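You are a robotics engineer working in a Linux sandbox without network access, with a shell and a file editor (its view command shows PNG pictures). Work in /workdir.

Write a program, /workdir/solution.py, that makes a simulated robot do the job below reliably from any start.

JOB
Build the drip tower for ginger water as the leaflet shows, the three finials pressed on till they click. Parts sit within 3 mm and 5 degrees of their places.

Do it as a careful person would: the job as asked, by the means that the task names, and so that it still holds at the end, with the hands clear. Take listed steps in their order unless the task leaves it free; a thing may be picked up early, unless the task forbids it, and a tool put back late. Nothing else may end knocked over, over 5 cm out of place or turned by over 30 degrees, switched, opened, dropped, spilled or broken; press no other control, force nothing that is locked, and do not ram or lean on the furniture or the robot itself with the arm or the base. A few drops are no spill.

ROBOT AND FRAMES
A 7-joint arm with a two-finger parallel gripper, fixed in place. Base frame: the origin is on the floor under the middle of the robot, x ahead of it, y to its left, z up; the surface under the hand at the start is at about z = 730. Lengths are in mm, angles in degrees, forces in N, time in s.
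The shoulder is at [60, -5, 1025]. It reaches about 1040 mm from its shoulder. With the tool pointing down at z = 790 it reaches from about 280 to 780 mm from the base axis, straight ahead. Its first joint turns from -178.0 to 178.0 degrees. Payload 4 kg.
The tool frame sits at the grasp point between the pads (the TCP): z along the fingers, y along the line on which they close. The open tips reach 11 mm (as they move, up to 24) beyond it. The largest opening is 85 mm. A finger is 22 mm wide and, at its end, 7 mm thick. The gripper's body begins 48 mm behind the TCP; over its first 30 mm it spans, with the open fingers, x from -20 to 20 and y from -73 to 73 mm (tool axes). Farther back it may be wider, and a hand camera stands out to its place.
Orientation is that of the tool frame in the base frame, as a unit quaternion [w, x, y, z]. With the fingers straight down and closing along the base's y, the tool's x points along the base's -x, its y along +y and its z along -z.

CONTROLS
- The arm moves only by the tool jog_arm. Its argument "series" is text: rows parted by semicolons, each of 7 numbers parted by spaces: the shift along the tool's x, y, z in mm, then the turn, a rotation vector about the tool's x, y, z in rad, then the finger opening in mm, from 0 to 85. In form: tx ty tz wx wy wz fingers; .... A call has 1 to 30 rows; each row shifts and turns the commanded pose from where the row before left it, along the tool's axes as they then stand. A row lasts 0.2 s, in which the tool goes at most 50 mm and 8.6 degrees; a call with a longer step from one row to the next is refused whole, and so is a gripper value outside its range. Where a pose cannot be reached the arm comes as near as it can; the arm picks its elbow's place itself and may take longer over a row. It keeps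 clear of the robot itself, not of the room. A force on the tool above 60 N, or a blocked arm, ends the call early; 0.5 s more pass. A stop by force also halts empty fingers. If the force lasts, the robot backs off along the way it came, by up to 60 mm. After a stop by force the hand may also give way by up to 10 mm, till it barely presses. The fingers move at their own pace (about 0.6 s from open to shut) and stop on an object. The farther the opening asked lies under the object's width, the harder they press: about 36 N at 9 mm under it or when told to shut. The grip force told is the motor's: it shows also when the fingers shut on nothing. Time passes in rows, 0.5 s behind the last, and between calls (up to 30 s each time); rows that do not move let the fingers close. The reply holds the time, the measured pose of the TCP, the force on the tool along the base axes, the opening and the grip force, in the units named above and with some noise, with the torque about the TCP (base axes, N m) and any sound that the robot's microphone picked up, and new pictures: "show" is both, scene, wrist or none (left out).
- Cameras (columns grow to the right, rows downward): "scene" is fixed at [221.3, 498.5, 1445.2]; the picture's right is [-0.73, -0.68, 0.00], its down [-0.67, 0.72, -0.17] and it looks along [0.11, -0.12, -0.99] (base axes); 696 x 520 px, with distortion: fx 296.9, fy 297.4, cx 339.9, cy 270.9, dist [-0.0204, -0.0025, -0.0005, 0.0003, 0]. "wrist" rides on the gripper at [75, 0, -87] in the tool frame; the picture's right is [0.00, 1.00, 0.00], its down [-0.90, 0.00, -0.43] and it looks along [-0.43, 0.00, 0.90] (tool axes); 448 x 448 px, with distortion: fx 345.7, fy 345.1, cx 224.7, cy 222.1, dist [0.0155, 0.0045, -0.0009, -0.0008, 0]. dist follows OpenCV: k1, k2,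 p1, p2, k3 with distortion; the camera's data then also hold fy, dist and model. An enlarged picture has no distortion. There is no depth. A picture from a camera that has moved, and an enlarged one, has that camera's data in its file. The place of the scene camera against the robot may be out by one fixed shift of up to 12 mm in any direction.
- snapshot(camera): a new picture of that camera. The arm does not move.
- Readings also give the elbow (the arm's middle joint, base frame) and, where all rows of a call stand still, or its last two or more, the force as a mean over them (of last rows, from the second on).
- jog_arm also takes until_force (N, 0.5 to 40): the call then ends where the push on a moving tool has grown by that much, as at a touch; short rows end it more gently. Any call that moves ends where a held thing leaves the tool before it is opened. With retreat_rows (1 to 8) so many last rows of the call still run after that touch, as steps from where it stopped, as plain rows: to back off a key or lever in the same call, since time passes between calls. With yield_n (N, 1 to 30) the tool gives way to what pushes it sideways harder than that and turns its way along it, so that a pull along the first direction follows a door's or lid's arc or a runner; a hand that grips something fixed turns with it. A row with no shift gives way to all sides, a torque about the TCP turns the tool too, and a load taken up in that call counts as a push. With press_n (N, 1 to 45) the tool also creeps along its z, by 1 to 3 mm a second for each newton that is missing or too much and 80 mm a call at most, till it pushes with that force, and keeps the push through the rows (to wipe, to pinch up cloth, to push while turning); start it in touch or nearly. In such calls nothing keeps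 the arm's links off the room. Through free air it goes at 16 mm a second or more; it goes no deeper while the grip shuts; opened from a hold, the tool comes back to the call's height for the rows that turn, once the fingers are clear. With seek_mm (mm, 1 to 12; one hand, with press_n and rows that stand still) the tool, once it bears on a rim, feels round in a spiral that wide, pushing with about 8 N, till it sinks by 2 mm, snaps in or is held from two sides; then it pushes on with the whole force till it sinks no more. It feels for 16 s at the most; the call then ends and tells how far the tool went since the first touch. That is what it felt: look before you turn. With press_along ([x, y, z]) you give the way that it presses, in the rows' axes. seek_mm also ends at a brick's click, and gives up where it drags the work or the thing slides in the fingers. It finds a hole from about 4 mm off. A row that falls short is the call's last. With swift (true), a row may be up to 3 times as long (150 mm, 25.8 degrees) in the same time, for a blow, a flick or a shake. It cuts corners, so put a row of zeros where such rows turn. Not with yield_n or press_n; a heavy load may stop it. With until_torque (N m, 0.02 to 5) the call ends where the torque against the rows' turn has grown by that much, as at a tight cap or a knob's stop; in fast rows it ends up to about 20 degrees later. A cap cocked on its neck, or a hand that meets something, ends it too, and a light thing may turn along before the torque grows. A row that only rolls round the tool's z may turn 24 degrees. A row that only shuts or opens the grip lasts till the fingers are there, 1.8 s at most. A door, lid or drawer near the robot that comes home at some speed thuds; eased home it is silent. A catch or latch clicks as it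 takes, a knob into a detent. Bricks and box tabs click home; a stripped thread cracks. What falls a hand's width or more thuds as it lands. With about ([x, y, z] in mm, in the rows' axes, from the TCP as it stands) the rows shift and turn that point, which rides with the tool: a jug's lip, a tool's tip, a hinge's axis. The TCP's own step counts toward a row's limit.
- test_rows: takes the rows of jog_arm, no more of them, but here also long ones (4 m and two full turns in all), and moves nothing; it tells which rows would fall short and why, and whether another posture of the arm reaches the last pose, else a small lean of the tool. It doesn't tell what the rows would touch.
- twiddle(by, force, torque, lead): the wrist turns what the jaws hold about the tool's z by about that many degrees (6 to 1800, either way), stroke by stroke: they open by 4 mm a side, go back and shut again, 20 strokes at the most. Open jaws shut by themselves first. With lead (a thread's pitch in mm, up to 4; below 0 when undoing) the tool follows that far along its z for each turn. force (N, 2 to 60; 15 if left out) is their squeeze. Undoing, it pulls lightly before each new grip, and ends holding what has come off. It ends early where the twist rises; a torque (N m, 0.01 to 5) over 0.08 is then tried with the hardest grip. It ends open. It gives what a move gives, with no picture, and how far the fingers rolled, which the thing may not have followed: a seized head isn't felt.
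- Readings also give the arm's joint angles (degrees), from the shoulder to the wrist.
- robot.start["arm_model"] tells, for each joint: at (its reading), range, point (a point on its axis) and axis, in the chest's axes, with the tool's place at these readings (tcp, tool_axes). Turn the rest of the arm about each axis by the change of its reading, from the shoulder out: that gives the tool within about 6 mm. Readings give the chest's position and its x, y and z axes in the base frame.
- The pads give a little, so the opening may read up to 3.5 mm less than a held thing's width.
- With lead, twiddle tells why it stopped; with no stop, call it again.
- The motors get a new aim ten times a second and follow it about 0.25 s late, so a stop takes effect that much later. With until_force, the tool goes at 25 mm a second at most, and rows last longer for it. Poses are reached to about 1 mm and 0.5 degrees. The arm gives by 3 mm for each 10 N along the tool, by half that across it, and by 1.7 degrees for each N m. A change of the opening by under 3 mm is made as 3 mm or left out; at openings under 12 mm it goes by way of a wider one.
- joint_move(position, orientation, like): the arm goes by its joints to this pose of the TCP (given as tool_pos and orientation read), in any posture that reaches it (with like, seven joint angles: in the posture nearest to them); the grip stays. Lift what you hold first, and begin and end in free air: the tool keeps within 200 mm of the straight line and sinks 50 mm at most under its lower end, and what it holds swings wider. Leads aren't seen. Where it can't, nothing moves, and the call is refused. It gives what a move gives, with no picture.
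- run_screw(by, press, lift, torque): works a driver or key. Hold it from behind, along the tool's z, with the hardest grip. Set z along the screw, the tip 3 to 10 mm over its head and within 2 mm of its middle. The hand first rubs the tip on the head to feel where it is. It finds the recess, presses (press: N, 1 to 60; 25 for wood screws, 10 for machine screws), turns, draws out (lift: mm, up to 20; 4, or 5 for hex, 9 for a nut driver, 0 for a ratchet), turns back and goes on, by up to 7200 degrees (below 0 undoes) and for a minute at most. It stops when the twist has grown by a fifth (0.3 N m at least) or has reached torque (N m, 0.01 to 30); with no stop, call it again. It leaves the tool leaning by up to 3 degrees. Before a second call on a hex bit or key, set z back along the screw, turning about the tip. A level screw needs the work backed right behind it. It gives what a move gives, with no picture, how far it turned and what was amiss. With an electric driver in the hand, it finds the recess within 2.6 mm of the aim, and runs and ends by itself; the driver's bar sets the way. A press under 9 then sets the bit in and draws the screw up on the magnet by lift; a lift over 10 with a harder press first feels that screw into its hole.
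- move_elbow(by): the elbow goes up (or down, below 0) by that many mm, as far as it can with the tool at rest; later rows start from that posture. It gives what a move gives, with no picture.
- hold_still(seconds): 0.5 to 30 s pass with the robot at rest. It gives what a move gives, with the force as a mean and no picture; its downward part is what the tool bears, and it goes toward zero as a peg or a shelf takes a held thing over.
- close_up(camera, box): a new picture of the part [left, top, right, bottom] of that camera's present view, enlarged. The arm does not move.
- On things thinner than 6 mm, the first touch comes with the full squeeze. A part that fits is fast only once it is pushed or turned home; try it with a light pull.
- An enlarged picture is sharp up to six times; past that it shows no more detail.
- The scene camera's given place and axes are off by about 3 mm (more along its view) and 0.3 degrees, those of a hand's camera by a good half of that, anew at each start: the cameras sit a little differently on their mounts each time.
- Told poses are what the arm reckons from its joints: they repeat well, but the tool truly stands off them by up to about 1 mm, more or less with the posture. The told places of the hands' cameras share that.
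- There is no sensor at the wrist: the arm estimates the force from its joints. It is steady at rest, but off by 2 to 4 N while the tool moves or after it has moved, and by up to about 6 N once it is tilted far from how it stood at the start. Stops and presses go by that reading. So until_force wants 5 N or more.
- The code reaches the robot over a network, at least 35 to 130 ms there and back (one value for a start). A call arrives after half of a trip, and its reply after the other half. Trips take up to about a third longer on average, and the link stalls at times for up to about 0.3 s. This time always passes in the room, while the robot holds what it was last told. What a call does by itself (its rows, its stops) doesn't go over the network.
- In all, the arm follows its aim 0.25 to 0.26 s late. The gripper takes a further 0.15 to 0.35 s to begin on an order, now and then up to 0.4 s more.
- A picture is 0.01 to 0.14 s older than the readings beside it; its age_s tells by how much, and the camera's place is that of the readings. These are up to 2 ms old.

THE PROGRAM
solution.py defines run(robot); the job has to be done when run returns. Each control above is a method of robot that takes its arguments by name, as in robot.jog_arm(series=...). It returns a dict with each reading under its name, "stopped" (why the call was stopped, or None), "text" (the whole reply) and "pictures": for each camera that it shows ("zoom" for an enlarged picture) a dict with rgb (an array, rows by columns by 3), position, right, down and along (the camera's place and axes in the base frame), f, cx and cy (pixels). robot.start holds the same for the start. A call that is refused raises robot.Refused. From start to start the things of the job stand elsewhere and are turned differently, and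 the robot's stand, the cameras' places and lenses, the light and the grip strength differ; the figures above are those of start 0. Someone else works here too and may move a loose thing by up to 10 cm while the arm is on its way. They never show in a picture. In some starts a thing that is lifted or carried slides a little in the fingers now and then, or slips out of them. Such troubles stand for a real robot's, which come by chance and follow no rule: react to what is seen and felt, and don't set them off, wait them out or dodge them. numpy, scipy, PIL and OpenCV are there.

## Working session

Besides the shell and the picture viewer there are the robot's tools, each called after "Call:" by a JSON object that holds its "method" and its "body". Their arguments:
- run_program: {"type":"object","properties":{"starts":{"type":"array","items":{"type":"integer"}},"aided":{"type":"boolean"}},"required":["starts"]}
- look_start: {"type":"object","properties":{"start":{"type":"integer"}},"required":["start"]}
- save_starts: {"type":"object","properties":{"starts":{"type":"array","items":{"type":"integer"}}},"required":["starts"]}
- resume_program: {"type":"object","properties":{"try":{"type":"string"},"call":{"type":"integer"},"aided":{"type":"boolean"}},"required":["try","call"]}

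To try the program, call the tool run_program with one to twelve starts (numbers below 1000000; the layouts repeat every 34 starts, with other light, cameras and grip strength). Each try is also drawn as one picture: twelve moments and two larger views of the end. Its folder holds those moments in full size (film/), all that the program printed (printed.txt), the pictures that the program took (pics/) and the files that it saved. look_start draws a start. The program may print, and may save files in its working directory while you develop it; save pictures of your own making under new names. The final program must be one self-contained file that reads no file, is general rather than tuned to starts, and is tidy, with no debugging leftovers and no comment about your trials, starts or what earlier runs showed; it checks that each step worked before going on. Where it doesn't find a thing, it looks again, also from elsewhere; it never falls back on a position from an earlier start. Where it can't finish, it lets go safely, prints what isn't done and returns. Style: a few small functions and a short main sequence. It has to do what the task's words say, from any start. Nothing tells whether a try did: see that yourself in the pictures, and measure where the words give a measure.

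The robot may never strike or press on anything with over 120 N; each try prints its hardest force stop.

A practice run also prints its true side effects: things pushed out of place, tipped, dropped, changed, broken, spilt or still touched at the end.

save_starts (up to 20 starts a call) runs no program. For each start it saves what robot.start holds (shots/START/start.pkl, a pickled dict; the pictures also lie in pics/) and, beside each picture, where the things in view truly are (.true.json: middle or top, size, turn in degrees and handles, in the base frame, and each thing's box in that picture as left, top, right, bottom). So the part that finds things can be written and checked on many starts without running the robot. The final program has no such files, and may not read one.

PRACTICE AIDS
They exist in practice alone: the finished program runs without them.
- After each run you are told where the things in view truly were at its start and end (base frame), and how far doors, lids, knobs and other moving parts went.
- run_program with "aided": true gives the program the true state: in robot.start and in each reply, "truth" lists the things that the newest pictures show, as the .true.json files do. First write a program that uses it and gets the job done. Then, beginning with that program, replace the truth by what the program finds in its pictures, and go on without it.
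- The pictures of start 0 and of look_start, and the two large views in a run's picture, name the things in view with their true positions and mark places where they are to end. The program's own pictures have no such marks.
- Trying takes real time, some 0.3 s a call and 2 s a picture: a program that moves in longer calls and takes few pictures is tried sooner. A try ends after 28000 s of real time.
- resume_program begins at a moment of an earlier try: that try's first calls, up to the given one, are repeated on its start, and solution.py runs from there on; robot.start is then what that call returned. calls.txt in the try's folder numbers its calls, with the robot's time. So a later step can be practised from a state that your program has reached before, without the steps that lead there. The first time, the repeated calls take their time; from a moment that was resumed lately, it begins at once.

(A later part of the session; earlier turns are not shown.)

View /workdir/runs/042_start977/film.png

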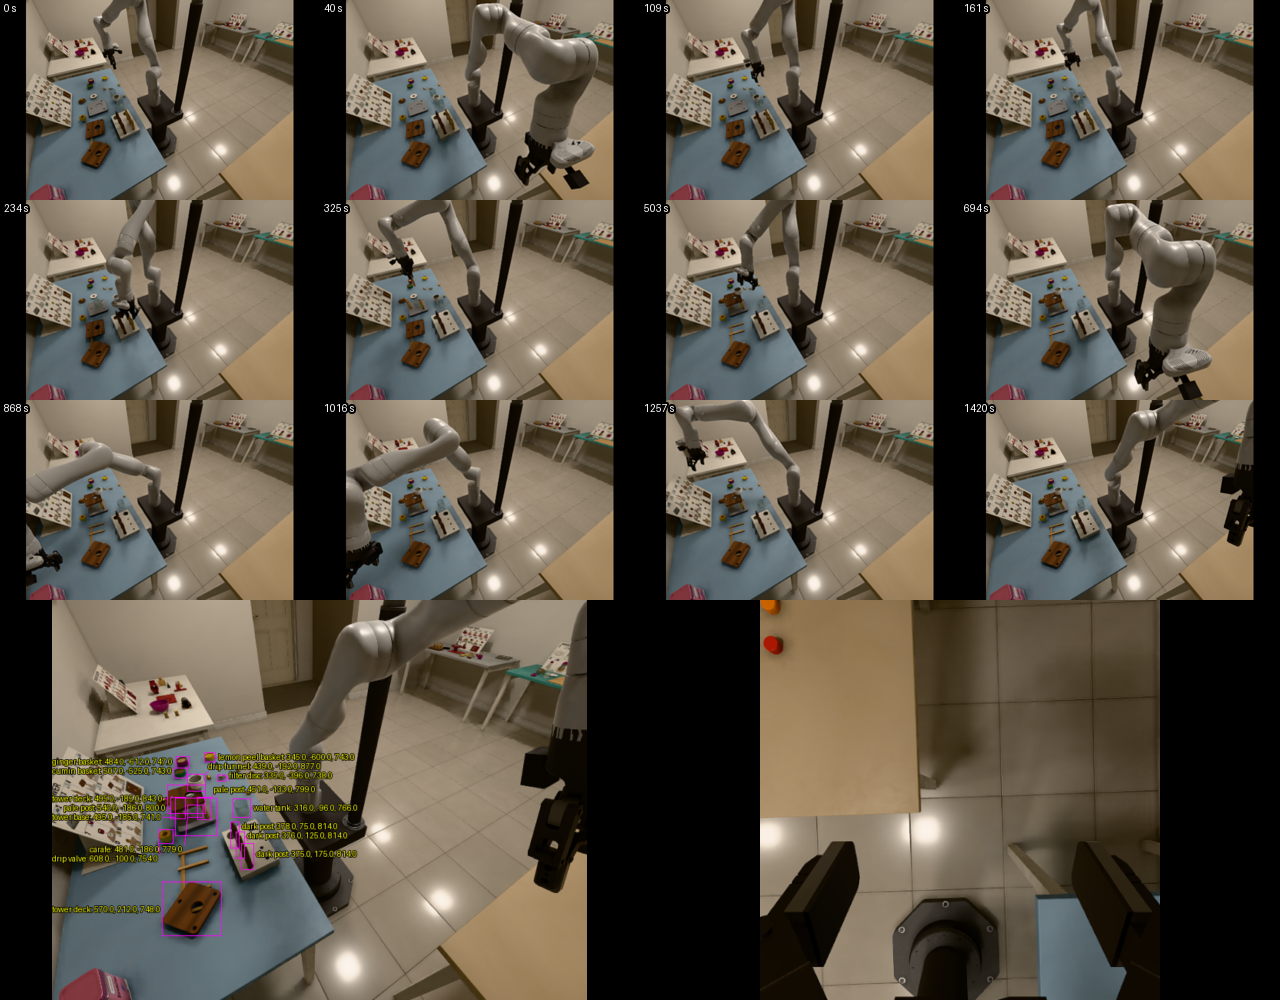

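```bash
cd /workdir && ls runs/042_start977 runs/042_start977/pics | head -150 && sed -n 420,860p solution.py
```

```text
runs/042_start977:
calls.txt
film
film.png
pics
printed.txt
solution.py

runs/042_start977/pics:
000_scene.json
000_scene.png
000_wrist.json
000_wrist.png
005_wrist.json
005_wrist.png
007_wrist.json
007_wrist.png
009_wrist.json
009_wrist.png
012_wrist.json
012_wrist.png
014_wrist.json
014_wrist.png
016_wrist.json
016_wrist.png
019_wrist.json
019_wrist.png
021_wrist.json
021_wrist.png
023_wrist.json
023_wrist.png
026_wrist.json
026_wrist.png
028_wrist.json
028_wrist.png
030_wrist.json
030_wrist.png
033_wrist.json
033_wrist.png
035_wrist.json
035_wrist.png
037_wrist.json
037_wrist.png
040_wrist.json
040_wrist.png
045_zoom.json
045_zoom.png
049_zoom.json
049_zoom.png
053_zoom.json
053_zoom.png
057_zoom.json
057_zoom.png
061_zoom.json
061_zoom.png
065_zoom.json
065_zoom.png
069_zoom.json
069_zoom.png
073_zoom.json
073_zoom.png
077_zoom.json
077_zoom.png
081_zoom.json
081_zoom.png
084_zoom.json
084_zoom.png
088_zoom.json
088_zoom.png
092_zoom.json
092_zoom.png
095_zoom.json
095_zoom.png
099_zoom.json
099_zoom.png
102_zoom.json
102_zoom.png
106_zoom.json
106_zoom.png
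110_zoom.json
110_zoom.png
113_zoom.json
113_zoom.png
117_zoom.json
117_zoom.png
122_zoom.json
122_zoom.png
125_zoom.json
125_zoom.png
127_zoom.json
127_zoom.png
131_zoom.json
131_zoom.png
136_zoom.json
136_zoom.png
138_zoom.json
138_zoom.png
147_zoom.json
147_zoom.png
151_zoom.json
151_zoom.png
154_zoom.json
154_zoom.png
156_zoom.json
156_zoom.png
160_zoom.json
160_zoom.png
165_zoom.json
165_zoom.png
167_zoom.json
167_zoom.png
177_zoom.json
177_zoom.png
181_zoom.json
181_zoom.png
183_zoom.json
183_zoom.png
186_zoom.json
186_zoom.png
190_zoom.json
190_zoom.png
194_zoom.json
194_zoom.png
197_zoom.json
197_zoom.png
206_zoom.json
206_zoom.png
211_zoom.json
211_zoom.png
213_zoom.json
213_zoom.png
215_zoom.json
215_zoom.png
219_zoom.json
219_zoom.png
224_zoom.json
224_zoom.png
226_zoom.json
226_zoom.png
235_zoom.json
235_zoom.png
241_zoom.json
241_zoom.png
243_zoom.json
243_zoom.png
245_zoom.json
245_zoom.png
249_zoom.json
249_zoom.png
252_zoom.json
            shown[near] = thing.distance(points[near, None] + ways[near, None] * RAY_STEPS[:, None]).min(1) > -0.5
    return shown


def outline(view, things, others=()):
    """The visible edge points of the things, and the edges' directions there."""
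    edges = [(thing.pose, *thing.shape.edges(carry(inverse(thing.pose), view.eye))) for thing in things]
    points = np.vstack([carry(at, points) for at, points, _ in edges])
    directions = np.vstack([directions @ at[:3, :3].T for at, _, directions in edges])
    shown = in_sight(view, points, {*things, *others})
    return points[shown], directions[shown]


def across_edges(view, points, directions):
    pixels = view.project(points)
    return pixels, unit(view.project(points + 0.2 * directions) - pixels)[:, ::-1] * [1, -1]


def nearest_edges(view, pixels, normals, reach):
    """For each pixel, the offset along its normal to the likeliest edge within reach, and that edge's weight."""
    steps = np.linspace(-1, 1, 2 * int(min(reach * 2.5 + 2, 30)) + 1) * (reach * 2.5 + 1)
    spots = pixels[:, None] + normals[:, None] * steps[:, None]
    x, y = (sample(slope, spots) for slope in view.gradients(0.9))
    nx, ny = normals[:, :1, None], normals[:, 1:, None]
    over, along = ((x * nx + y * ny) ** 2).sum(2), ((x * ny - y * nx) ** 2).sum(2)
    before, peak, after = np.sqrt(over[:, :-2]), np.sqrt(over[:, 1:-1]), np.sqrt(over[:, 2:])
    offsets = steps[1:-1] + (steps[1] - steps[0]) * (after - before) / (2 * np.maximum(2 * peak - before - after, 1e-6))
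    clearness = np.maximum((over - 2 * along) / (over + 6), 0)[:, 1:-1] * (peak > before) * (peak >= after)
    weights = clearness * np.exp(-0.5 * (offsets / reach) ** 2)
    rows, best = np.arange(len(pixels)), (weights * peak ** 0.4).argmax(1)
    return np.where(weights[rows, best] > 0, offsets[rows, best], 0), weights[rows, best]


def refine(views, things, freedom, others=(), axes=np.eye(3), reach=2.0):
    """Draws the things' edges onto the pictures', all as one. freedom: how far they may shift and turn along the axes.

    Returns that move and the share of the edges that the pictures then bear out; the faint edges of glass count more.
    """
    scale = np.r_[freedom[:3], np.radians(freedom[3:])]
    pivot, change, support = pose(things[0].middle, axes), np.zeros(6), 0.0
    others = [thing for thing in others if thing not in things]

    def move(by):
        return pivot @ twist(by * scale) @ inverse(pivot)

    for step, narrowing in enumerate((1, 1, 0.6, 0.4, 0.25, 0.15, 0.1, 0.1)):
        if step in (0, 3):
            drawn = move(change)
            outlines = [(view, *outline(view, [thing.moved(drawn) for thing in things], others)) for view in views]
        since, *nudged = (move(change + 0.01 * row) @ inverse(drawn) for row in np.eye(7, 6, -1))
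        matrix, vector, found = np.eye(6), -change, []
        for view, points, directions in outlines:
            if len(points) >= 8:
                size = view.pixel_size(things[0].middle)
                spread = max(reach * narrowing / size, 0.35 / size, 0.9)
                pixels, normals = across_edges(view, carry(since, points), directions @ since[:3, :3].T)
                offsets, weights = nearest_edges(view, pixels, normals, spread)
                slopes = np.stack([((view.project(carry(by, points)) - pixels) * normals).sum(1) / 0.01 for by in nudged])
                weighted = slopes * weights / (2 * spread) ** 2
                matrix, vector, found = matrix + weighted @ slopes.T, vector + weighted @ offsets, found + list(weights)
        change, support = change + np.linalg.solve(matrix, vector), sum(found) / max(len(found), 30)
    return move(change), support * (1.5 if things[0].shape.colour == "glass" else 1)


def slide(views, things, span, others=(), axes=np.eye(3)[:2]):
    """Tries the things at every shift within span along the axes; returns the best move and how well the edges agree."""
    step = max(0.6, span / 25, 1.1 * min(view.pixel_size(things[0].middle) for view in views))
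    line = np.arange(-int(span / step), int(span / step) + 1) * step
    shifts = np.stack(np.meshgrid(*[line] * len(axes)), -1).reshape(-1, len(axes)) @ axes
    total, count = np.zeros(len(shifts)), 0
    for view in views:
        points, directions = outline(view, things, others)
        points, directions = (values[::len(points) // 150 + 1] for values in (points, directions))
        if len(points):
            x, y = across_edges(view, points, directions)[1].T
            blur = 0.9 if view.pixel_size(things[0].middle) > 0.33 else 2.0
            ways = sample(view.edge_ways(blur), view.project(points[:, None] + shifts))
            total, count = total + np.einsum("psc,cp->s", ways, [x * x - y * y, 2 * x * y]), count + len(points)
    return pose(shifts[total.argmax()]), total.max() / max(count, 30)


def colour_share(views, thing, others=()):
    shares = []
    for view in views:
        points = carry(thing.pose, thing.shape.skin(carry(inverse(thing.pose), view.eye)))
        shown = in_sight(view, points, {thing, *others})
        shares += list(sample(view.colour(thing.shape.colour), view.project(points))[shown])
    return np.mean(shares) if shares else 0.0


# ---------------------------------------------------------------- finding things

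POSSIBLE, LIKELY, CLEAR, SURE = 0.2, 0.3, 0.4, 0.5  # likenesses


class Chart:
    """A level grid on which the pictures are laid over one another."""

    def __init__(self, views, ahead=1100, cell=2.0):
        self.views, self.cell = views, cell
        self.places = np.stack(np.meshgrid(np.arange(-150, ahead, cell), np.arange(-950, 950, cell), 0), -1)[:, :, 0]

    def index(self, spot):
        return tuple(np.round((spot - self.places[0, 0])[1::-1] / self.cell).astype(int))

    def laid(self, height, layer):
        """The mean over the pictures of a layer, as it shows at this height."""
        grid, size = np.c_[np.eye(4, 2) * self.cell, [*self.places[0, 0, :2], height, 1]], self.places.shape[1::-1]
        total, count = 0, 0
        for view in self.views:
            plane = view.lens @ inverse(view.camera)[:3] @ grid
            values, free = (cv2.warpPerspective(image, plane, size, flags=cv2.INTER_LINEAR | cv2.WARP_INVERSE_MAP)
                            for image in (layer(view), view.free))
            total, count = total + np.atleast_3d(values), count + free
        return np.squeeze(total / np.maximum(count, 1)[..., None])

    def colour(self, name, height):
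        return self.laid(height, lambda view: view.colour(name))

    def round_mean(self, image, inner, outer, weight=np.ones_like):
        line = np.arange(-int(outer / self.cell), int(outer / self.cell) + 1) * self.cell
        x, y = np.meshgrid(line, line)
        band = np.clip(np.minimum(np.hypot(x, y) - inner, outer - np.hypot(x, y)) / self.cell, 0, 1)
        return cv2.filter2D(image, -1, band * weight(2 * np.arctan2(y, x)) / band.sum())

    def peaks(self, score):
        rows, columns = np.nonzero((score == maximum_filter(score, 9)) & (score > 0.1))
        return self.places[rows, columns][np.argsort(-score[rows, columns])]

    def rims(self, shape):
        """Where a circle like the shape's rim shows in its colour, the likeliest place first."""
        radius, height = shape.rim

        def ways(view):
            turn = np.radians(2 * bearing(view.camera[:, 0]))
            return view.edge_ways(0.9) @ np.float32([[np.cos(turn), np.sin(turn)], [np.sin(turn), -np.cos(turn)]])

        edges, band = self.laid(TABLE + height + 2, ways), (radius - self.cell, radius + self.cell)
        score = self.round_mean(edges[..., 0], *band, np.cos) + self.round_mean(edges[..., 1], *band, np.sin)
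        return self.peaks(score * self.round_mean(maximum_filter(self.colour(shape.colour, TABLE + height), 3), *band))

    def matches(self, image, pattern, span, yaws):
        """The level poses at which a pattern of weights, given as a function of x and y, fits the image best."""
        line = np.arange(-int(span / self.cell), int(span / self.cell) + 1) * self.cell
        grid = np.stack(np.meshgrid(line, line, 0), -1)[:, :, 0]
        scores, turns = np.zeros_like(image), np.zeros_like(image)
        for yaw in yaws:
            score = cv2.filter2D(image, -1, pattern(*np.moveaxis(carry(spin("z", -yaw), grid), -1, 0)[:2]))
            scores, turns = np.maximum(score, scores), np.where(score > scores, np.float32(yaw), turns)
        for spot in self.peaks(scores):
            yield pose(spot + TABLE * UP) @ spin("z", turns[self.index(spot)])

    def boxes(self, image, length, width):
        def pattern(x, y):
            beyond = np.maximum(abs(x) - length / 2, abs(y) - width / 2)
            inner, outer = (beyond < 0) * (0.25 + (beyond > -10)), (beyond > 0) & (beyond < 10)
            return inner / inner.sum() - outer / outer.sum()

        return self.matches(image, pattern, np.hypot(length, width) / 2 + 16, range(0, 180, 3))

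    def patches(self, shape):
        """Where a patch shows against the table that could be the shape on its side, the likeliest place first."""
        height = TABLE + 0.8 * shape.radius
        image = self.laid(height, lambda view: view.colour(shape.colour) * view.colour("no table"))
        return self.boxes(image, 0.8 * max(shape.height, 1.5 * shape.radius), 1.6 * shape.radius)

    def leaflet(self):
        """The leaflet leans back from a long straight foot that has table before it and at both ends."""
        def pattern(x, y):
            around = (abs(x) < 250) & (abs(y) < 30) & ((y < 0) | (abs(x) > 215))
            sheet = (abs(x) < 205) & (y > 0) & (y < 60)
            return around * (1 + 4 * (y > 0)) / around.sum() - sheet / sheet.sum()

        foot = next(self.matches(2 * self.colour("table", TABLE) - 1, pattern, 260, range(-130, 50, 2)), None)
        if foot is None:
            raise Trouble("the leaflet is not to be seen")
        return Thing(LEAFLET, foot @ spin("x", 60) @ pose([0, LEAFLET.size[1] / 2, -LEAFLET.height]))

    def clear_spots(self):
        """The roomiest places within easy reach, each with the radius of the bare table round it."""
        room = distance_transform_edt(self.colour("table", TABLE) > 0.7) * self.cell
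        reach = np.linalg.norm((self.places - SHOULDER)[..., :2], axis=-1)
        merit = (room - 0.1 * abs(reach - 530)) * (reach > 350) * (reach < 720)
        return [(spot, room[self.index(spot)]) for spot in self.peaks(merit)[:6]]

    def table_edges(self):
        table = cv2.erode(np.uint8(self.colour("table", TABLE) > 0.6), np.ones((3, 3)))
        _, labels, stats, _ = cv2.connectedComponentsWithStats(table)
        return ConvexHull(self.places[labels == 1 + stats[1:, -1].argmax()][:, :2]).equations


def best_views(views, point, count=4):
    """The sharpest pictures of a point."""
    showing = [view for view in views if sample(view.free, view.project(point + 12 * np.eye(3))).min() > 0.99]
    showing.sort(key=lambda view: view.pixel_size(point))
    return [view for view in showing[:count] if view.pixel_size(point) < 2 * showing[0].pixel_size(point)]


def freedom_of(thing):
    """How far from a first guess a thing at rest may be, along and about the base axes."""
    if thing.shape is DECK:
        return [4, 4, 4, 4, 4, 4]
    if isinstance(thing.shape, Plate):
        return [4, 4, 0.01, 0.01, 0.01, 3]
    return [3, 3, 0.7, 1.5, 1.5, 8] if on_its_side(thing.pose) else [3, 3, 0.01, 0.01, 0.01, 0.01]


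def stands_out(view, thing):
    """How much more of the thing's colour, or less of the table's, shows within its outline than just round it."""
    pixels = view.project(thing.hull())
    border, middle = pixels[ConvexHull(pixels).vertices], pixels.mean(0)
    layers = [view.colour("no table"), view.colour(thing.shape.colour)][:1 if thing.shape.colour == "glass" else 2]
    within, around = (middle + scale * (border - middle) for scale in (0.6, 1.2))
    return max(sample(layer, within).mean() - sample(layer, around).mean() for layer in layers)


def likeness(views, thing, known):
    """How well the pictures bear out the thing's edges and colour, from 0 to about 1."""
    score = np.mean([refine([view], [thing], [0.3, 0.3, 0.01, 0.01, 0.01, 0.01], known, reach=1)[1] for view in views])
    if thing.shape is FINIAL and slant(thing.pose) > 165:
        score *= 1.25  # its outline is the same either way up, so the edges of its hole must decide
    if slant(thing.pose) > 15:
        contrast = np.mean([stands_out(view, thing) for view in views])
        score *= min(2.5 * contrast, 1.4) if thing.shape.colour == "glass" else min(0.5 + contrast, 1)
    return score * min(1, 0.1 + 1.3 * colour_share(views, thing, known))


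def best_fit(views, guesses, span, known):
    """The best of several guesses at one thing, drawn onto the pictures, after its likeness."""
    views, fits = best_views(views, guesses[0].middle), [(0.0, guesses[0])]
    slid = sorted(((*slide(views, [guess], span, known), guess) for guess in guesses if views), key=lambda entry: -entry[1])
    for move, _, thing in slid[:1 + len(slid) // 12]:
        thing = thing.moved(move)
        for reach in (4, 2):
            thing = thing.moved(refine(views, [thing], freedom_of(thing), known, reach=reach)[0])
        fits.append((likeness(views, thing, known), thing))
    return max(fits, key=lambda fit: fit[0])


def floor_lift(spot, known):
    """How high over the table the highest plate at a spot has its top."""
    plates = [thing for thing in known if thing.shape in FLOORS and thing.covers(spot, 0)]
    return max((plate.middle[2] + plate.shape.height / 2 - TABLE for plate in plates), default=0)


def overlap(thing, other):
    """Whether two things would take up the same room, rather than one rest in or on the other."""
    for holder, part in ((thing, other), (other, thing)):
        on_top = holder.shape in FLOORS and isinstance(part.shape, Round) and part.hull()[:, 2].min() > holder.middle[2]
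        if on_top or (holder.shape, part.shape) in NESTS:
            return False
    return thing.covers(other.middle, other.shape.radius * 0.2) or other.covers(thing.middle, thing.shape.radius * 0.2)


def standing_at(shape, spot, known):
    """The shape upright at a spot, on the table or in its holder."""
    lifts = [NESTS[thing.shape, shape] for thing in known if (thing.shape, shape) in NESTS and thing.covers(spot, 0)]
    return Thing(shape, pose([*spot[:2], TABLE + max(lifts, default=0)]))


def standing_guesses(chart, shape, known):
    """Yields the guesses at one thing after the other, each with the span over which to slide them."""
    if isinstance(shape, Plate):
        lifts, turns = ((0, 11), range(0, 360, 90)) if shape is DECK else ((0,), (0, 180))
        for at in chart.boxes(chart.colour(shape.colour, TABLE + shape.height), *shape.size[:2]):
            yield [Thing(shape, shifted(at, lift * UP) @ spin("z", turn)) for turn in turns for lift in lifts], 8
    elif shape in POSTS:
        for rack in (thing for thing in known if thing.shape is RACK):
            for spot in carry(rack.pose, RACK_PLACES):
                yield [standing_at(shape, spot, known)], 7
    if isinstance(shape, Round):
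        for spot in chart.rims(shape):
            yield [standing_at(shape, spot, known)], 4


def fallen_at(shape, spot, angle, known):
    """The shape with its axis at this slant, on the table or on the plate at a spot. Glass does not show against a plate."""
    lift = 0 if shape.colour == "glass" else floor_lift(spot, known)
    return Thing(shape, pose([*spot[:2], lift]) @ shape.resting(angle))


def turned(thing, turns):
    return [thing.moved(pose(thing.middle) @ turn @ pose(-thing.middle)) for turn in turns]


def fallen_fits(views, shape, spot, known):
    """Fits of a shape that fell at a spot: on its head, upright on a plate, and in each way of lying, turned every way.

    A lying part has much the same outline after a quarter or a half turn, so those are tried once more.
    """
    ends = (180, 0) if floor_lift(spot, known) else (180,)
    fits = [best_fit(views, [fallen_at(shape, spot, angle, known)], 20, known) for angle in ends]
    for angle in shape.lies:
        fits.append(best_fit(views, turned(fallen_at(shape, spot, angle, known), TURNS), 20, known))
        fits += [best_fit(views, [guess], 14, known) for guess in turned(fits[-1][1], TURNS[6::6]) if fits[-1][0] > POSSIBLE]
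    return fits


def likeliest(fits, known, least):
    """The things of those fits, best first, that have room and are still missing from the stock."""
    chosen = []
    for score, thing in sorted(fits, key=lambda fit: -fit[0]):
        present = known + chosen
        if score > least and missing(thing.shape, present) and not any(overlap(thing, other) for other in present):
            chosen.append(thing)
    return chosen


def missing(shape, known):
    return STOCK[shape] - sum(thing.shape is shape for thing in known)


# ---------------------------------------------------------------- the shape and reach of the arm

SHOULDER = np.array([60.0, 0.0, 1025.0])
UPPER_ARM, FOREARM, HAND = 420.8, 314.4, 309.4


def tip_reach(opening):
    """How far the finger tips stand beyond the tool's point at this opening."""
    return np.sqrt(57.0 ** 2 - (opening / 2 - 6.5) ** 2) - 33.0


def finger_blocks(opening):
    """The fingers as outlines of (y, z) in the tool's frame, each with half its width: pad, then links."""
    half, tip = opening / 2, tip_reach(opening)
    pad = [(half, tip), (half + 7, tip), (half + 7, tip - 5), (half + 13, tip - 8), (half + 13, tip - 38), (half, tip - 38)]
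    links = [(half, tip - 38), (half + 28, tip - 43), (58 + 0.4 * half, -72), (42, -92), (6, -60)]
    return [(np.array(corners) * [side, 1], wide) for corners, wide in ((pad, 11), (links, 19)) for side in (1, -1)]


def prism(corners, wide, spacing):
    """Points on an outline of (y, z) that is drawn out along x to both sides."""
    sides = zip(corners, np.roll(corners, -1, 0))
    around = np.vstack([np.linspace(a, b, int(np.linalg.norm(b - a) / spacing) + 1, endpoint=False) for a, b in sides])
    return np.vstack([np.c_[np.full(len(around), x), around] for x in np.linspace(-wide, wide, int(2 * wide / spacing) + 2)])


def block(front, back, wide, low, high):
    corners = np.array([(wide, low), (wide, high), (-wide, high), (-wide, low)], float)
    return prism(corners, abs(front - back) / 2, 12) + [(front + back) / 2, 0, 0]


HAND_BODY = np.vstack([block(30, -30, 42, -48, -100), block(101, 58, 26, -79, -120), block(-38, -63, 23, -81, -124),
                       block(78, 30, 46, -136, -170), *(circle(42, z, 15)[0] for z in range(-100, -350, -22))])


@lru_cache(maxsize=None)
def hand_points(opening):
    fingers = [prism(corners, wide, 6 if wide < 15 else 11) for corners, wide in finger_blocks(opening)]
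    return np.vstack(fingers + [HAND_BODY])


def joints_for(tool, spare=0):
    """The joint angles that reach this pose with the elbow up, or None; spare keeps them further from their limits."""
    wrist = tool[:3, 3] - HAND * tool[:3, 2] - SHOULDER
    span = np.linalg.norm(wrist)
    if not 290 < span < 729 - 1.5 * spare or np.hypot(*wrist[:2]) < 90 or abs(bearing(wrist)) > 120:
        return None
    swing = np.arctan2(wrist[1], wrist[0])
    lift = np.arccos(wrist[2] / span) - np.arccos((UPPER_ARM ** 2 + span ** 2 - FOREARM ** 2) / (2 * UPPER_ARM * span))
    bend = np.pi - np.arccos((UPPER_ARM ** 2 + FOREARM ** 2 - span ** 2) / (2 * UPPER_ARM * FOREARM))
    rest = Rotation.from_euler("ZY", [swing, lift + bend]).as_matrix().T @ tool[:3, :3] * [-1, -1, 1]
    angles = np.degrees([swing, lift, 0, bend, -np.arctan2(rest[1, 2], rest[0, 2]), np.arccos(np.clip(rest[2, 2], -1, 1)),
                         -np.arctan2(rest[2, 1], -rest[2, 0])])
    return angles if 12 < angles[5] < 116 - spare and abs(angles[4]) < 120 and abs(angles[6]) < 172 - 4 * spare else None


def tool_for(angles):
    """The tool's pose at these joint angles, and points along the forearm."""
    swing, lift, _, bend, turn, nod, roll = angles
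    elbow = pose(SHOULDER) @ spin("ZY", swing, lift) @ pose(UPPER_ARM * UP) @ spin("y", bend)
    tool = elbow @ pose(FOREARM * UP) @ spin("ZYZ", -turn, nod, 180 - roll) @ pose(HAND * UP)
    return tool, carry(elbow, np.outer(np.linspace(0, FOREARM, 9), UP))


def gap(points, things):
    """The least distance of the points from the things and from the table, as far as it is under 40."""
    rows = np.ascontiguousarray(points.T)
    low, high = rows.min(1), rows.max(1)
    least = min(low[2] - TABLE + 2, 40)
    for thing in things:
        middle, reach = thing.middle, thing.shape.reach + max(least, 0) + 5
        if (middle > low - reach).all() and (middle < high + reach).all():
            near = points[((rows - middle[:, None]) ** 2).sum(0) < reach ** 2]
            least = min(least, thing.distance(near).min(initial=least))
    return least


def clearance(tools, points, things):
    """The least room for the forearm and for points that ride with the tool, over these poses; below 0 out of reach."""
    postures = [joints_for(tool) for tool in tools]
    if any(angles is None for angles in postures):
        return -50
    forearm = np.vstack([tool_for(angles)[1] for angles in postures[::2]])
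    room = min((thing.distance(forearm).min() - 65 for thing in things if thing.middle[2] > 850), default=40)
    return min(room, gap(np.vstack([carry(tool, points) for tool in tools]), things))


# ---------------------------------------------------------------- planning grips and ways

TURNS = np.array([spin("z", angle) for angle in range(0, 360, 15)])
OVERHEAD = 1060  # a height at which the tool is clear of the tower's decks


class Hold:
    """A way to hold a part: the tool's pose in the part's frame, the width between the pads, and how awkward it is.

    In a rough hold the part may turn as the pads close, so that it only serves to move the part out of a tight place.
    """

    def __init__(self, shape, tool, width, cost, rough=False):
        self.tool, self.width, self.cost, self.rough = tool, round(width), cost, rough
        self.opening = self.width + (7 if rough else 8 if shape is FILTER else 12)


def deck_holds(lean):
    """A deck is pinched between its large hole and an edge, with the pads' lowest corners just clear of its underside."""
    slope, way = np.tan(np.radians(abs(lean))) + 1e-6, 1 if lean > 0 else -1
    behind, ahead = 9.3 * slope, min(22 * np.cos(np.radians(lean)), 9.3 / slope)  # the pad's span in the hole
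    chord = np.sqrt(18 ** 2 - (behind + ahead) ** 2 / 4)
    for heading, side, cost in ((0, 74, 0), (90, 66, 0.3), (270, 66, 0.3), (180, 44, 0.8)):
        for flip in (0, 180):
            middle = pose(AXIS) @ spin("z", heading) @ pose([0, (side + chord) / 2, 1.5]) @ spin("z", flip)
            corner = middle @ pose([way * (behind - ahead) / 2, 0, 0]) @ spin("y", 180 - lean)
            yield Hold(DECK, corner @ pose([-11 * way, 0, -tip_reach(side - chord)]), side - chord, cost + (lean / 20) ** 2)


def round_holds(shape, lean):
    """A turned part is held across its axis; leaning pads hold it with their lower corners.

    To be turned over it is held with the middle of the tips, no deeper than keeps them off the table when it is on its side.
    """
    sine, cosine = abs(np.sin(np.radians(lean))), abs(np.cos(np.radians(lean)))
    pinches = [(np.clip(lean / 4, -6, 6), 5, 0)] * (abs(lean) < 75)
    if sine > 0.55:
        deepest = min(12 * sine ** 2, (shape.radius - 11 * cosine - 2.5 * sine ** 2) / sine)
        pinches += [(0, deepest, 1 + 4 / max(deepest, 0.3))] + [(0, deepest / 2, 3)] * int(deepest > 8)
    for rank, height in enumerate(shape.grips):
        width = max(shape.width_at(level) for level in np.arange(height, min(height + 15, shape.height)))
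        for aside, deep, cost in (pinch for pinch in pinches if pinch[1] > 0.3):
```

```bash
cd /workdir && sed -n 860,1240p solution.py
```

```text
        for aside, deep, cost in (pinch for pinch in pinches if pinch[1] > 0.3):
            tool = pose((height + 5) * UP) @ spin("y", 180 - lean) @ pose([-aside, 0, deep - tip_reach(width)])
            yield Hold(shape, tool, width, cost + 0.4 * rank + 0.2 * (lean > 0))


@lru_cache(maxsize=None)
def holds_for(shape):
    if shape is DECK:
        return [hold for lean in sorted(range(-48, 49, 6), key=abs) for hold in deck_holds(lean)]
    return [hold for lean in sorted(range(-144, 145, 8), key=abs) for hold in round_holds(shape, lean)]


def rough_holds(part):
    """Holds on a part that has fallen over: anywhere across a post, else across the middle from any direction."""
    hull, heading = part.hull() - part.middle, spin("z", bearing(part.pose[:, 2]))
    turns, offsets = (TURNS[::12], range(-45, 46, 15)) if part.shape in POSTS else (TURNS, [0])
    for turn, offset, lean, aside in product(heading @ turns, offsets, range(-48, 49, 12), (-3, 3, -6, 6)):
        across, sine, cosine = hull @ turn[:3, 1], np.sin(np.radians(lean)), np.cos(np.radians(lean))
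        width, deep = np.ptp(across), min(10, (-hull[:, 2].min() - 11 * abs(sine) + aside * sine - 2) / cosine)
        if width < 76 and deep > 2:
            middle = pose(part.middle) @ turn @ pose([offset, across.max() - width / 2, 0]) @ spin("y", 180 - lean)
            tool = inverse(part.pose) @ middle @ pose([-aside, 0, deep - tip_reach(width)])
            oblique = abs(np.sin(2 * np.radians(bearing(turn[:, 0]) - bearing(heading[:, 0]))))
            cost = 2 + 6 * oblique + 10 / deep + abs(offset) / 30 + abs(aside) / 1.5
            yield Hold(part.shape, tool, width, cost, rough=True)


def raised(tool, height):
    """Poses from this one straight up to a height, leaning away from the shoulder where they would be out of reach."""
    way, hinge = [tool], unit(np.cross(tool[:3, 3] - SHOULDER, UP))
    while way[-1][2, 3] < height:
        leans = (Rotation.from_rotvec(np.radians(lean) * hinge).as_matrix() for lean in range(12))
        steps = (pose(way[-1][:3, 3] + 20 * UP, lean @ way[-1][:3, :3]) for lean in leans)
        way.append(next((step for step in steps if joints_for(step, 2) is not None), None))
        if way[-1] is None:
            return way[:-1]
    return way


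def room_for(hold, tool, part, things, rise):
    """Yields the room for the hand on the part, on its short way straight up, and with the part on its way further up."""
    opened, carried = hand_points(hold.opening), carry(inverse(hold.tool), part.shape.hull())
    yield clearance([tool], hand_points(hold.width), things)
    yield clearance([shifted(tool, height * UP) for height in np.linspace(0, 1, 7) ** 1.5 * rise], opened, things + [part])
    yield clearance(raised(shifted(tool, rise * UP), OVERHEAD), np.vstack([opened, carried]), things) - 2


def best_tool(hold, part, things, rise, limit=np.inf, avoid=(), spare=3):
    """The cost and the best tool pose for this hold on a part, with room to come and go from straight above.

    There is no pose if none costs less than the limit.
    """
    options, best = [], (limit, None)
    tools = part.pose @ TURNS[:1 if part.shape is DECK else None] @ hold.tool
    tilts, skews = np.degrees(np.arccos(np.clip(-tools[:, 2, 2], -1, 1))), abs(tools[:, 2, 1])
    costs = (tilts / 22) ** 2 + 3 * skews + sum(4 * np.maximum(0, tools[:, :3, 1] @ other[:3, 1]) ** 4 for other in avoid)
    for index in np.flatnonzero((costs < limit) & (skews < 0.25) & (tilts < 100)):
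        angles = joints_for(tools[index], spare)
        if angles is not None and angles[1] > -10 and joints_for(shifted(tools[index], rise * UP), spare) is not None:
            options.append((costs[index] + (angles[6] / 130) ** 2 + max(0, 35 - angles[3]) / 10, tools[index]))
    for cost, tool in sorted(options, key=lambda option: option[0]):
        for room in accumulate(room_for(hold, tool, part, things, rise), min) if cost < best[0] else [-50]:
            if room < spare - 1.5 or cost + max(0, 5 - room) >= best[0]:
                break
        else:
            best = cost + max(0, 5 - room), tool
    return best


def usable_holds(part, holds, things, rise):
    return [hold for hold in holds if best_tool(hold, part, things, rise, 40)[1] is not None]


def way_between(start, goal, points, things):
    """The lowest clear way: up, across by the joints, and down."""
    ways = []
    for height in range(880, 1240, 40):
        up, down = raised(start, height), raised(goal, height)[::-1]
        ends = [joints_for(up[-1]), joints_for(down[0])]
        if ends[0] is not None and ends[1] is not None:
            count = int(max(abs(ends[1] - ends[0]).max() / 6, np.linalg.norm(up[-1][:3, 3] - down[0][:3, 3]) / 25)) + 2
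            across = [tool_for(angles)[0] for angles in np.linspace(*ends, count)]
            lowest = min(carry(tool, points)[:, 2].min() for tool in across) - TABLE - 125
            room = min(lowest, clearance(across, points, things) - 30, clearance(up + down, points, things) - 1)
            ways.append((room, up, across, down))
            if room >= 0:
                break
    room, *way = max(ways, key=lambda entry: entry[0], default=(-50,))
    if room < -20 or clearance(way[2], points, things) < 0:
        raise Trouble("there is no clear way for the hand")
    return way


# ---------------------------------------------------------------- moving the arm

class Arm:
    """The robot, with the pose it was last sent to (aim) and the pose it reads (at)."""

    def __init__(self, robot):
        self.robot, self.opening, self.snaps = robot, 85, 0
        self.note(robot.start)
        self.aim = self.at

    def note(self, reply):
        self.reply = reply
        self.snaps += any(sound in str(reply.get("heard")) for sound in ("snap", "click"))
        self.at = pose(reply["tool_pos"], Rotation.from_quat(np.roll(reply["orientation"], -1)).as_matrix())

    def send(self, rows, **options):
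        series = ";".join(" ".join(f"{value:.5f}" for value in (*row, self.opening)) for row in rows)
        self.note(self.robot.jog_arm(series=series, **options))

    def jog(self, way, step=35, **options):
        """Moves through the poses in straight lines; returns whether it came to the end."""
        rows = []
        for goal in way:
            change = inverse(self.aim) @ goal
            turn = Rotation.from_matrix(change[:3, :3]).as_rotvec()
            count = int(max(np.linalg.norm(change[:3, 3]) / step, np.linalg.norm(turn) / 0.13)) + 1
            shifts = (Rotation.from_rotvec(-turn * row / count).apply(change[:3, 3]) for row in range(count))
            rows += [np.r_[shift, turn] / count for shift in shifts]
            self.aim = goal
        for first in range(0, len(rows), 30):
            self.send(rows[first:first + 30], **options)
            if self.reply["stopped"]:
                break
        arrived = not self.reply["stopped"] and np.linalg.norm(self.at[:3, 3] - self.aim[:3, 3]) < 6
        if not arrived:
            self.aim = self.at
        return arrived

    def settle(self, tool):
        """Takes up the elbow-up posture at a pose in free air; returns whether it could."""
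        try:
            self.note(self.robot.joint_move(position=tool[:3, 3].tolist(), like=joints_for(tool).tolist(),
                                            orientation=np.roll(Rotation.from_matrix(tool[:3, :3]).as_quat(), 1).tolist()))
        except self.robot.Refused:
            return False
        self.aim = self.at if self.reply["stopped"] else tool
        return not self.reply["stopped"]

    def fingers(self, opening):
        """Sets the opening and returns the width that the fingers come to."""
        self.opening = opening
        self.send(np.zeros((1, 6)))
        return self.reply["width"]


# ---------------------------------------------------------------- keeping track of the table

ROUND_SHAPES = [shape for shape in STOCK if isinstance(shape, Round)]
SIDE_VIEWS = ((15, -70), (15, 70), (35, 0), (0, 0), (-5, -45), (-5, 45), (0, -100), (0, 100))  # lean and roll of the tool


def facing(point, lean, roll, distance):
    """The tool pointing at a point from a distance, leaning away from the shoulder and rolled about its own axis."""
    return pose(point) @ spin("ZYZ", bearing(point - SHOULDER) + 180, 180 + lean, roll) @ pose(-distance * UP)


class Held(Thing):
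    """A part between the pads, with its pose in the tool's frame."""

    def __init__(self, part, tool, hold, width):
        super().__init__(part.shape, inverse(tool) @ part.pose)
        self.origin, self.hold, self.width = part, hold, width
        if part.shape is not DECK:
            self.pose = shifted(self.pose, -self.middle * [0, 1, 0])

    def as_held(self):
        hold = copy(self.hold)
        hold.tool = inverse(self.pose)
        return hold


class Bench:
    """The arm with its camera, and the things known to be on the table."""

    def __init__(self, robot):
        self.robot, self.arm = robot, Arm(robot)
        self.tint = self.correction = self.table = None
        self.offsets = []  # of the camera's told place from where the tool's readings put it
        self.loose, self.tower = [], []  # the leaflet comes first in loose, the base in tower
        self.held, self.last_seen = None, {}
        self.spots, self.duds = [], []  # places that are clear, and places that only looked like a part
        self.bumps, self.least = [], CLEAR  # unseen things that were felt, and the likeness that a close look must show
        self.drift = np.zeros(3)  # of the last seat from where the base puts it
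        first = self.view(self.noted(robot.start["pictures"]["wrist"]))
        self.lens, self.mount, self.frame = first.lens, inverse(self.arm.at) @ first.told, np.array(first.free.shape[::-1])

    @property
    def things(self):
        return self.tower + self.loose + self.bumps

    def others(self, part):
        return [thing for thing in self.things if thing is not part]

    def forget(self, thing):
        self.loose.remove(thing)
        self.last_seen[thing.shape] = thing.middle

    def noted(self, picture):
        self.offsets.append(picture["position"] - carry(self.arm.at, CAMERA))
        return picture, self.arm.at, self.arm.reply["width"]

    def shot(self, point=None, span=None):
        """A picture from the hand, enlarged round a point if one is given, with the tool's pose and opening."""
        if point is None:
            return self.noted(self.robot.snapshot(camera="wrist")["pictures"]["wrist"])
        seen = self.lens @ carry(inverse(self.arm.at @ self.mount), point)
        half = int(np.clip(span * self.lens[0, 0] / seen[2], self.frame.min() / 10, self.frame.min() / 2 - 1))
        middle = np.clip(seen[:2] / seen[2], half, self.frame - half - 1).astype(int)
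        reply = self.robot.close_up(camera="wrist", box=np.r_[middle - half, middle + half].tolist())
        return self.noted(reply["pictures"]["zoom"])

    def view(self, shot):
        return View(*shot, self.tint, np.median(self.offsets, axis=0), self.correction)

    def look(self, point=None, span=None):
        return self.view(self.shot(point, span))

    def riding(self):
        """Points all over the hand and what it holds, in the tool's frame."""
        points = hand_points(round(self.arm.reply["width"]))
        return points if self.held is None else np.vstack([points, self.held.hull()])

    def move(self, way, **options):
        """Moves the tool and checks that it still holds its part; returns whether it came to the end."""
        arrived = self.arm.jog(way, **options)
        reply = self.arm.reply
        if self.held is not None and (reply["width"] < self.held.width - 5 or "left the tool" in str(reply["stopped"])):
            shape, self.held = self.held.shape, None
            self.last_seen[shape] = self.arm.at[:3, 3]
            raise Trouble(f"the {shape.name} slipped out of the fingers")
        return arrived

    def travel(self, goal):
        up, across, down = way_between(self.arm.aim, goal, self.riding(), self.things)
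        arrived = self.move(up[1:] + across[1:])
        if not (self.arm.settle(down[0]) or arrived) or not self.move(down[1:]):
            raise Trouble("the arm was held up on its way")

    def can_stand(self, tool):
        return clearance([tool], self.riding(), self.things) > 25

    def can_see(self, tool, point, blockers):
        way = unit(carry(tool, CAMERA) - point)
        return tool[2, 3] > TABLE + 200 and gap(point + np.outer(np.arange(25, 280, 5), way), blockers) > 10

    def inspect(self, point, span, angles=SIDE_VIEWS, count=3, blockers=()):
        """Enlarged pictures of a point, from the first few (lean, roll) of the tool that have room and a free sight."""
        views = []
        for lean, roll in angles:
            tools = (facing(point, lean + more, roll, distance) for more in (0, 10, 20, 30) for distance in (190, 260, 330))
            tool = next((tool for tool in tools if self.can_see(tool, point, blockers) and self.can_stand(tool)), None)
            if tool is not None and len(views) < count:
                self.travel(tool)
                views.append(self.look(point, span))
        return views

    def overview(self, offset):
        """Pictures of the whole table from two arcs above it."""
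        shots = []
        self.arm.fingers(85)
        for radius, bearings in ((400, np.linspace(80, -58, 7)), (660, np.linspace(-62, 78, 9))):
            for angle in bearings + offset:
                spot = SHOULDER * [1, 1, 0] + carry(spin("z", angle), [radius, 0, 0])
                tools = (facing(spot + height * UP, 20, 0, 0) for height in (1070, 1130, 1190))
                tool = next(filter(self.can_stand, tools), None)
                if tool is not None:
                    self.travel(tool) if self.things or not self.arm.settle(tool) else None
                    shots.append(self.shot())
        return shots

    def calibrate(self, base):
        """Finds how the camera really sits on the hand, from how the base seems to shift as the hand turns round it."""
        views = self.inspect(base.middle, 105, ((5, -120), (5, 0), (5, 120), (20, 60), (20, -60)), 5)
        seen = []
        for view in views:
            fit = base.moved(slide([view], [base], 10)[0])
            move, support = refine([view], [fit], [5, 5, 5, 1, 1, 2])
            seen += [(view.told, carry(inverse(view.told) @ move @ fit.pose, BASE.hull()))] * int(support > 0.35)
        if len(seen) < 4:
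            raise Trouble("the base is not where it was")

        def parts(guess):
            correction = twist(guess[:6] * [2, 2, 2, 0.003, 0.003, 0.003])
            return correction, base.pose @ pose([*guess[6:8], 0]) @ spin("z", guess[8])

        def misfit(guess):
            correction, place = parts(guess)
            errors = [carry(told @ correction, points) - carry(place, BASE.hull()) for told, points in seen]
            return np.r_[np.ravel(errors) / (0.3 * np.sqrt(len(errors[0]))), guess[:6]]

        fit = least_squares(misfit, np.zeros(9))
        self.correction, base.pose = parts(fit.x)

    def has_room(self, thing, among):
        return beyond_table(self.table, thing.middle) < 10 and not any(overlap(thing, other) for other in among)

    def find(self, views, chart, shapes, least):
        """Adds the missing things of these shapes that plainly stand on the table; returns the doubtful ones.

        Glass is always doubtful, and so is a finial: from afar it looks the same on its head, and much like the lid's knob.
        """
        fits = []
        for shape in (shape for shape in shapes if missing(shape, self.things)):
            guesses = standing_guesses(chart, shape, self.things)
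            roomy = ((group, span) for group, span in guesses if self.has_room(group[0], self.things))
            count = 12 if shape in POSTS else STOCK[shape] + 3
            fits += [best_fit(views, group, span, self.things) for group, span in islice(roomy, count)]
        self.loose += likeliest([fit for fit in fits if fit[1].shape not in (FINIAL, CARAFE, TANK)], self.things, least)
        return [thing for score, thing in sorted(fits, key=lambda fit: -fit[0]) if score > POSSIBLE]

    def identify(self, guess):
        """Looks closely at a doubtful thing, and adds it if it proves to be a missing one, upright or fallen."""
        if not missing(guess.shape, self.things) or not self.has_room(guess, self.things):
            return
        views = self.inspect(guess.middle, guess.shape.reach + 30, blockers=self.tower)
        shapes = [shape for shape in ROUND_SHAPES if missing(shape, self.things)]
        fits = [best_fit(views, [standing_at(shape, guess.middle, self.things)], 15, self.things) for shape in shapes]
        sure = [thing.shape for thing in likeliest(fits, self.things, SURE)]
        for shape in (shape for shape in shapes if not sure or shape is sure[0] is FINIAL):
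            fits += fallen_fits(views, shape, guess.middle, self.things)
        found = likeliest([max(fits, key=lambda fit: fit[0])], self.things, self.least)
        self.loose += found
        self.duds += [guess.middle] * (not found)

    def find_fallen(self, views, shape):
        """Looks into the patches of the shape's colour that nothing accounts for, first near where it was last seen."""
        backdrops = [thing for thing in self.things if thing.shape in FLOORS and thing.shape.colour not in shape.colour]
        hidden = [thing for thing in self.things if thing not in backdrops or shape.colour == "glass"]
        patches = Chart([view.without(hidden, self.table) for view in views]).patches(shape)
        guesses = [fallen_at(shape, at[:3, 3], shape.lies[0], self.things) for at in islice(patches, 40)]
        near = [guess for guess in guesses if apart(guess.middle, self.last_seen.get(shape, SHOULDER)) < 140]
        for group in (near, guesses):
            roomy = (guess for guess in group if self.has_room(guess, self.things))
            for guess in islice((guess for guess in roomy if all(apart(guess.middle, dud) > 20 for dud in self.duds)), 3):
                self.identify(guess)

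    def still_there(self, views, thing, least):
        views = best_views(views, thing.middle)
        return bool(views) and likeness(views, thing, self.things) > least

    def top_plate(self):
        return [thing for thing in self.tower if isinstance(thing.shape, Plate)][-1]

    def locate_tower(self, views):
        """Finds the tower by its highest plate, which at first is the base."""
        plate, chart = self.top_plate() if self.tower else Thing(BASE, pose(TABLE * UP)), Chart(views, 1400, 4.0)
        height = plate.pose[2, 3]
        places = chart.boxes(chart.colour(plate.shape.colour, height + plate.shape.height), *plate.shape.size[:2])
        guesses = ([Thing(plate.shape, shifted(at, (height - TABLE) * UP) @ turn) for turn in TURNS[::6]] for at in places)
        roomy = (group for group in guesses if self.has_room(group[0], self.loose[:1]))
        fits = [best_fit(views, group, 8, self.loose) for group in islice(roomy, 4)]
        score, seen = max(fits, key=lambda fit: fit[0], default=(0, None))
        if score < LIKELY:
            raise Trouble("the base is not to be seen")
        level = pose([*seen.pose[:2, 3], height]) @ spin("z", bearing(seen.pose[:, 0]))
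        self.tower = [thing.moved(level @ inverse(plate.pose)) for thing in self.tower or [plate]]

    def survey(self, offset):
        """Looks over the whole table, forgets what is no longer where it was, and finds what is missing."""
        shots = self.overview(offset)
        self.tint = table_tint([shot[0] for shot in shots])
        views = [self.view(shot) for shot in shots]
        coarse = Chart(views, 1400, 4.0)
        if self.table is None:
            self.table, self.loose = coarse.table_edges(), [coarse.leaflet()]
        if self.correction is None:
            self.locate_tower(views)
            self.calibrate(self.tower[0])
            for view in views:
                view.camera = view.told @ self.correction
        elif not self.still_there(views, self.top_plate(), SURE):
            self.locate_tower(views + self.inspect(self.top_plate().middle, 300))
        doubted = [thing for thing in self.loose[1:] if not self.still_there(views, thing, SURE)]
        for thing in doubted:
            self.forget(thing)
        self.spots = coarse.clear_spots()
        self.find(views, coarse, [DECK, RACK], LIKELY)
        for thing in self.find(views, Chart(views), ROUND_SHAPES, SURE) + doubted:
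```

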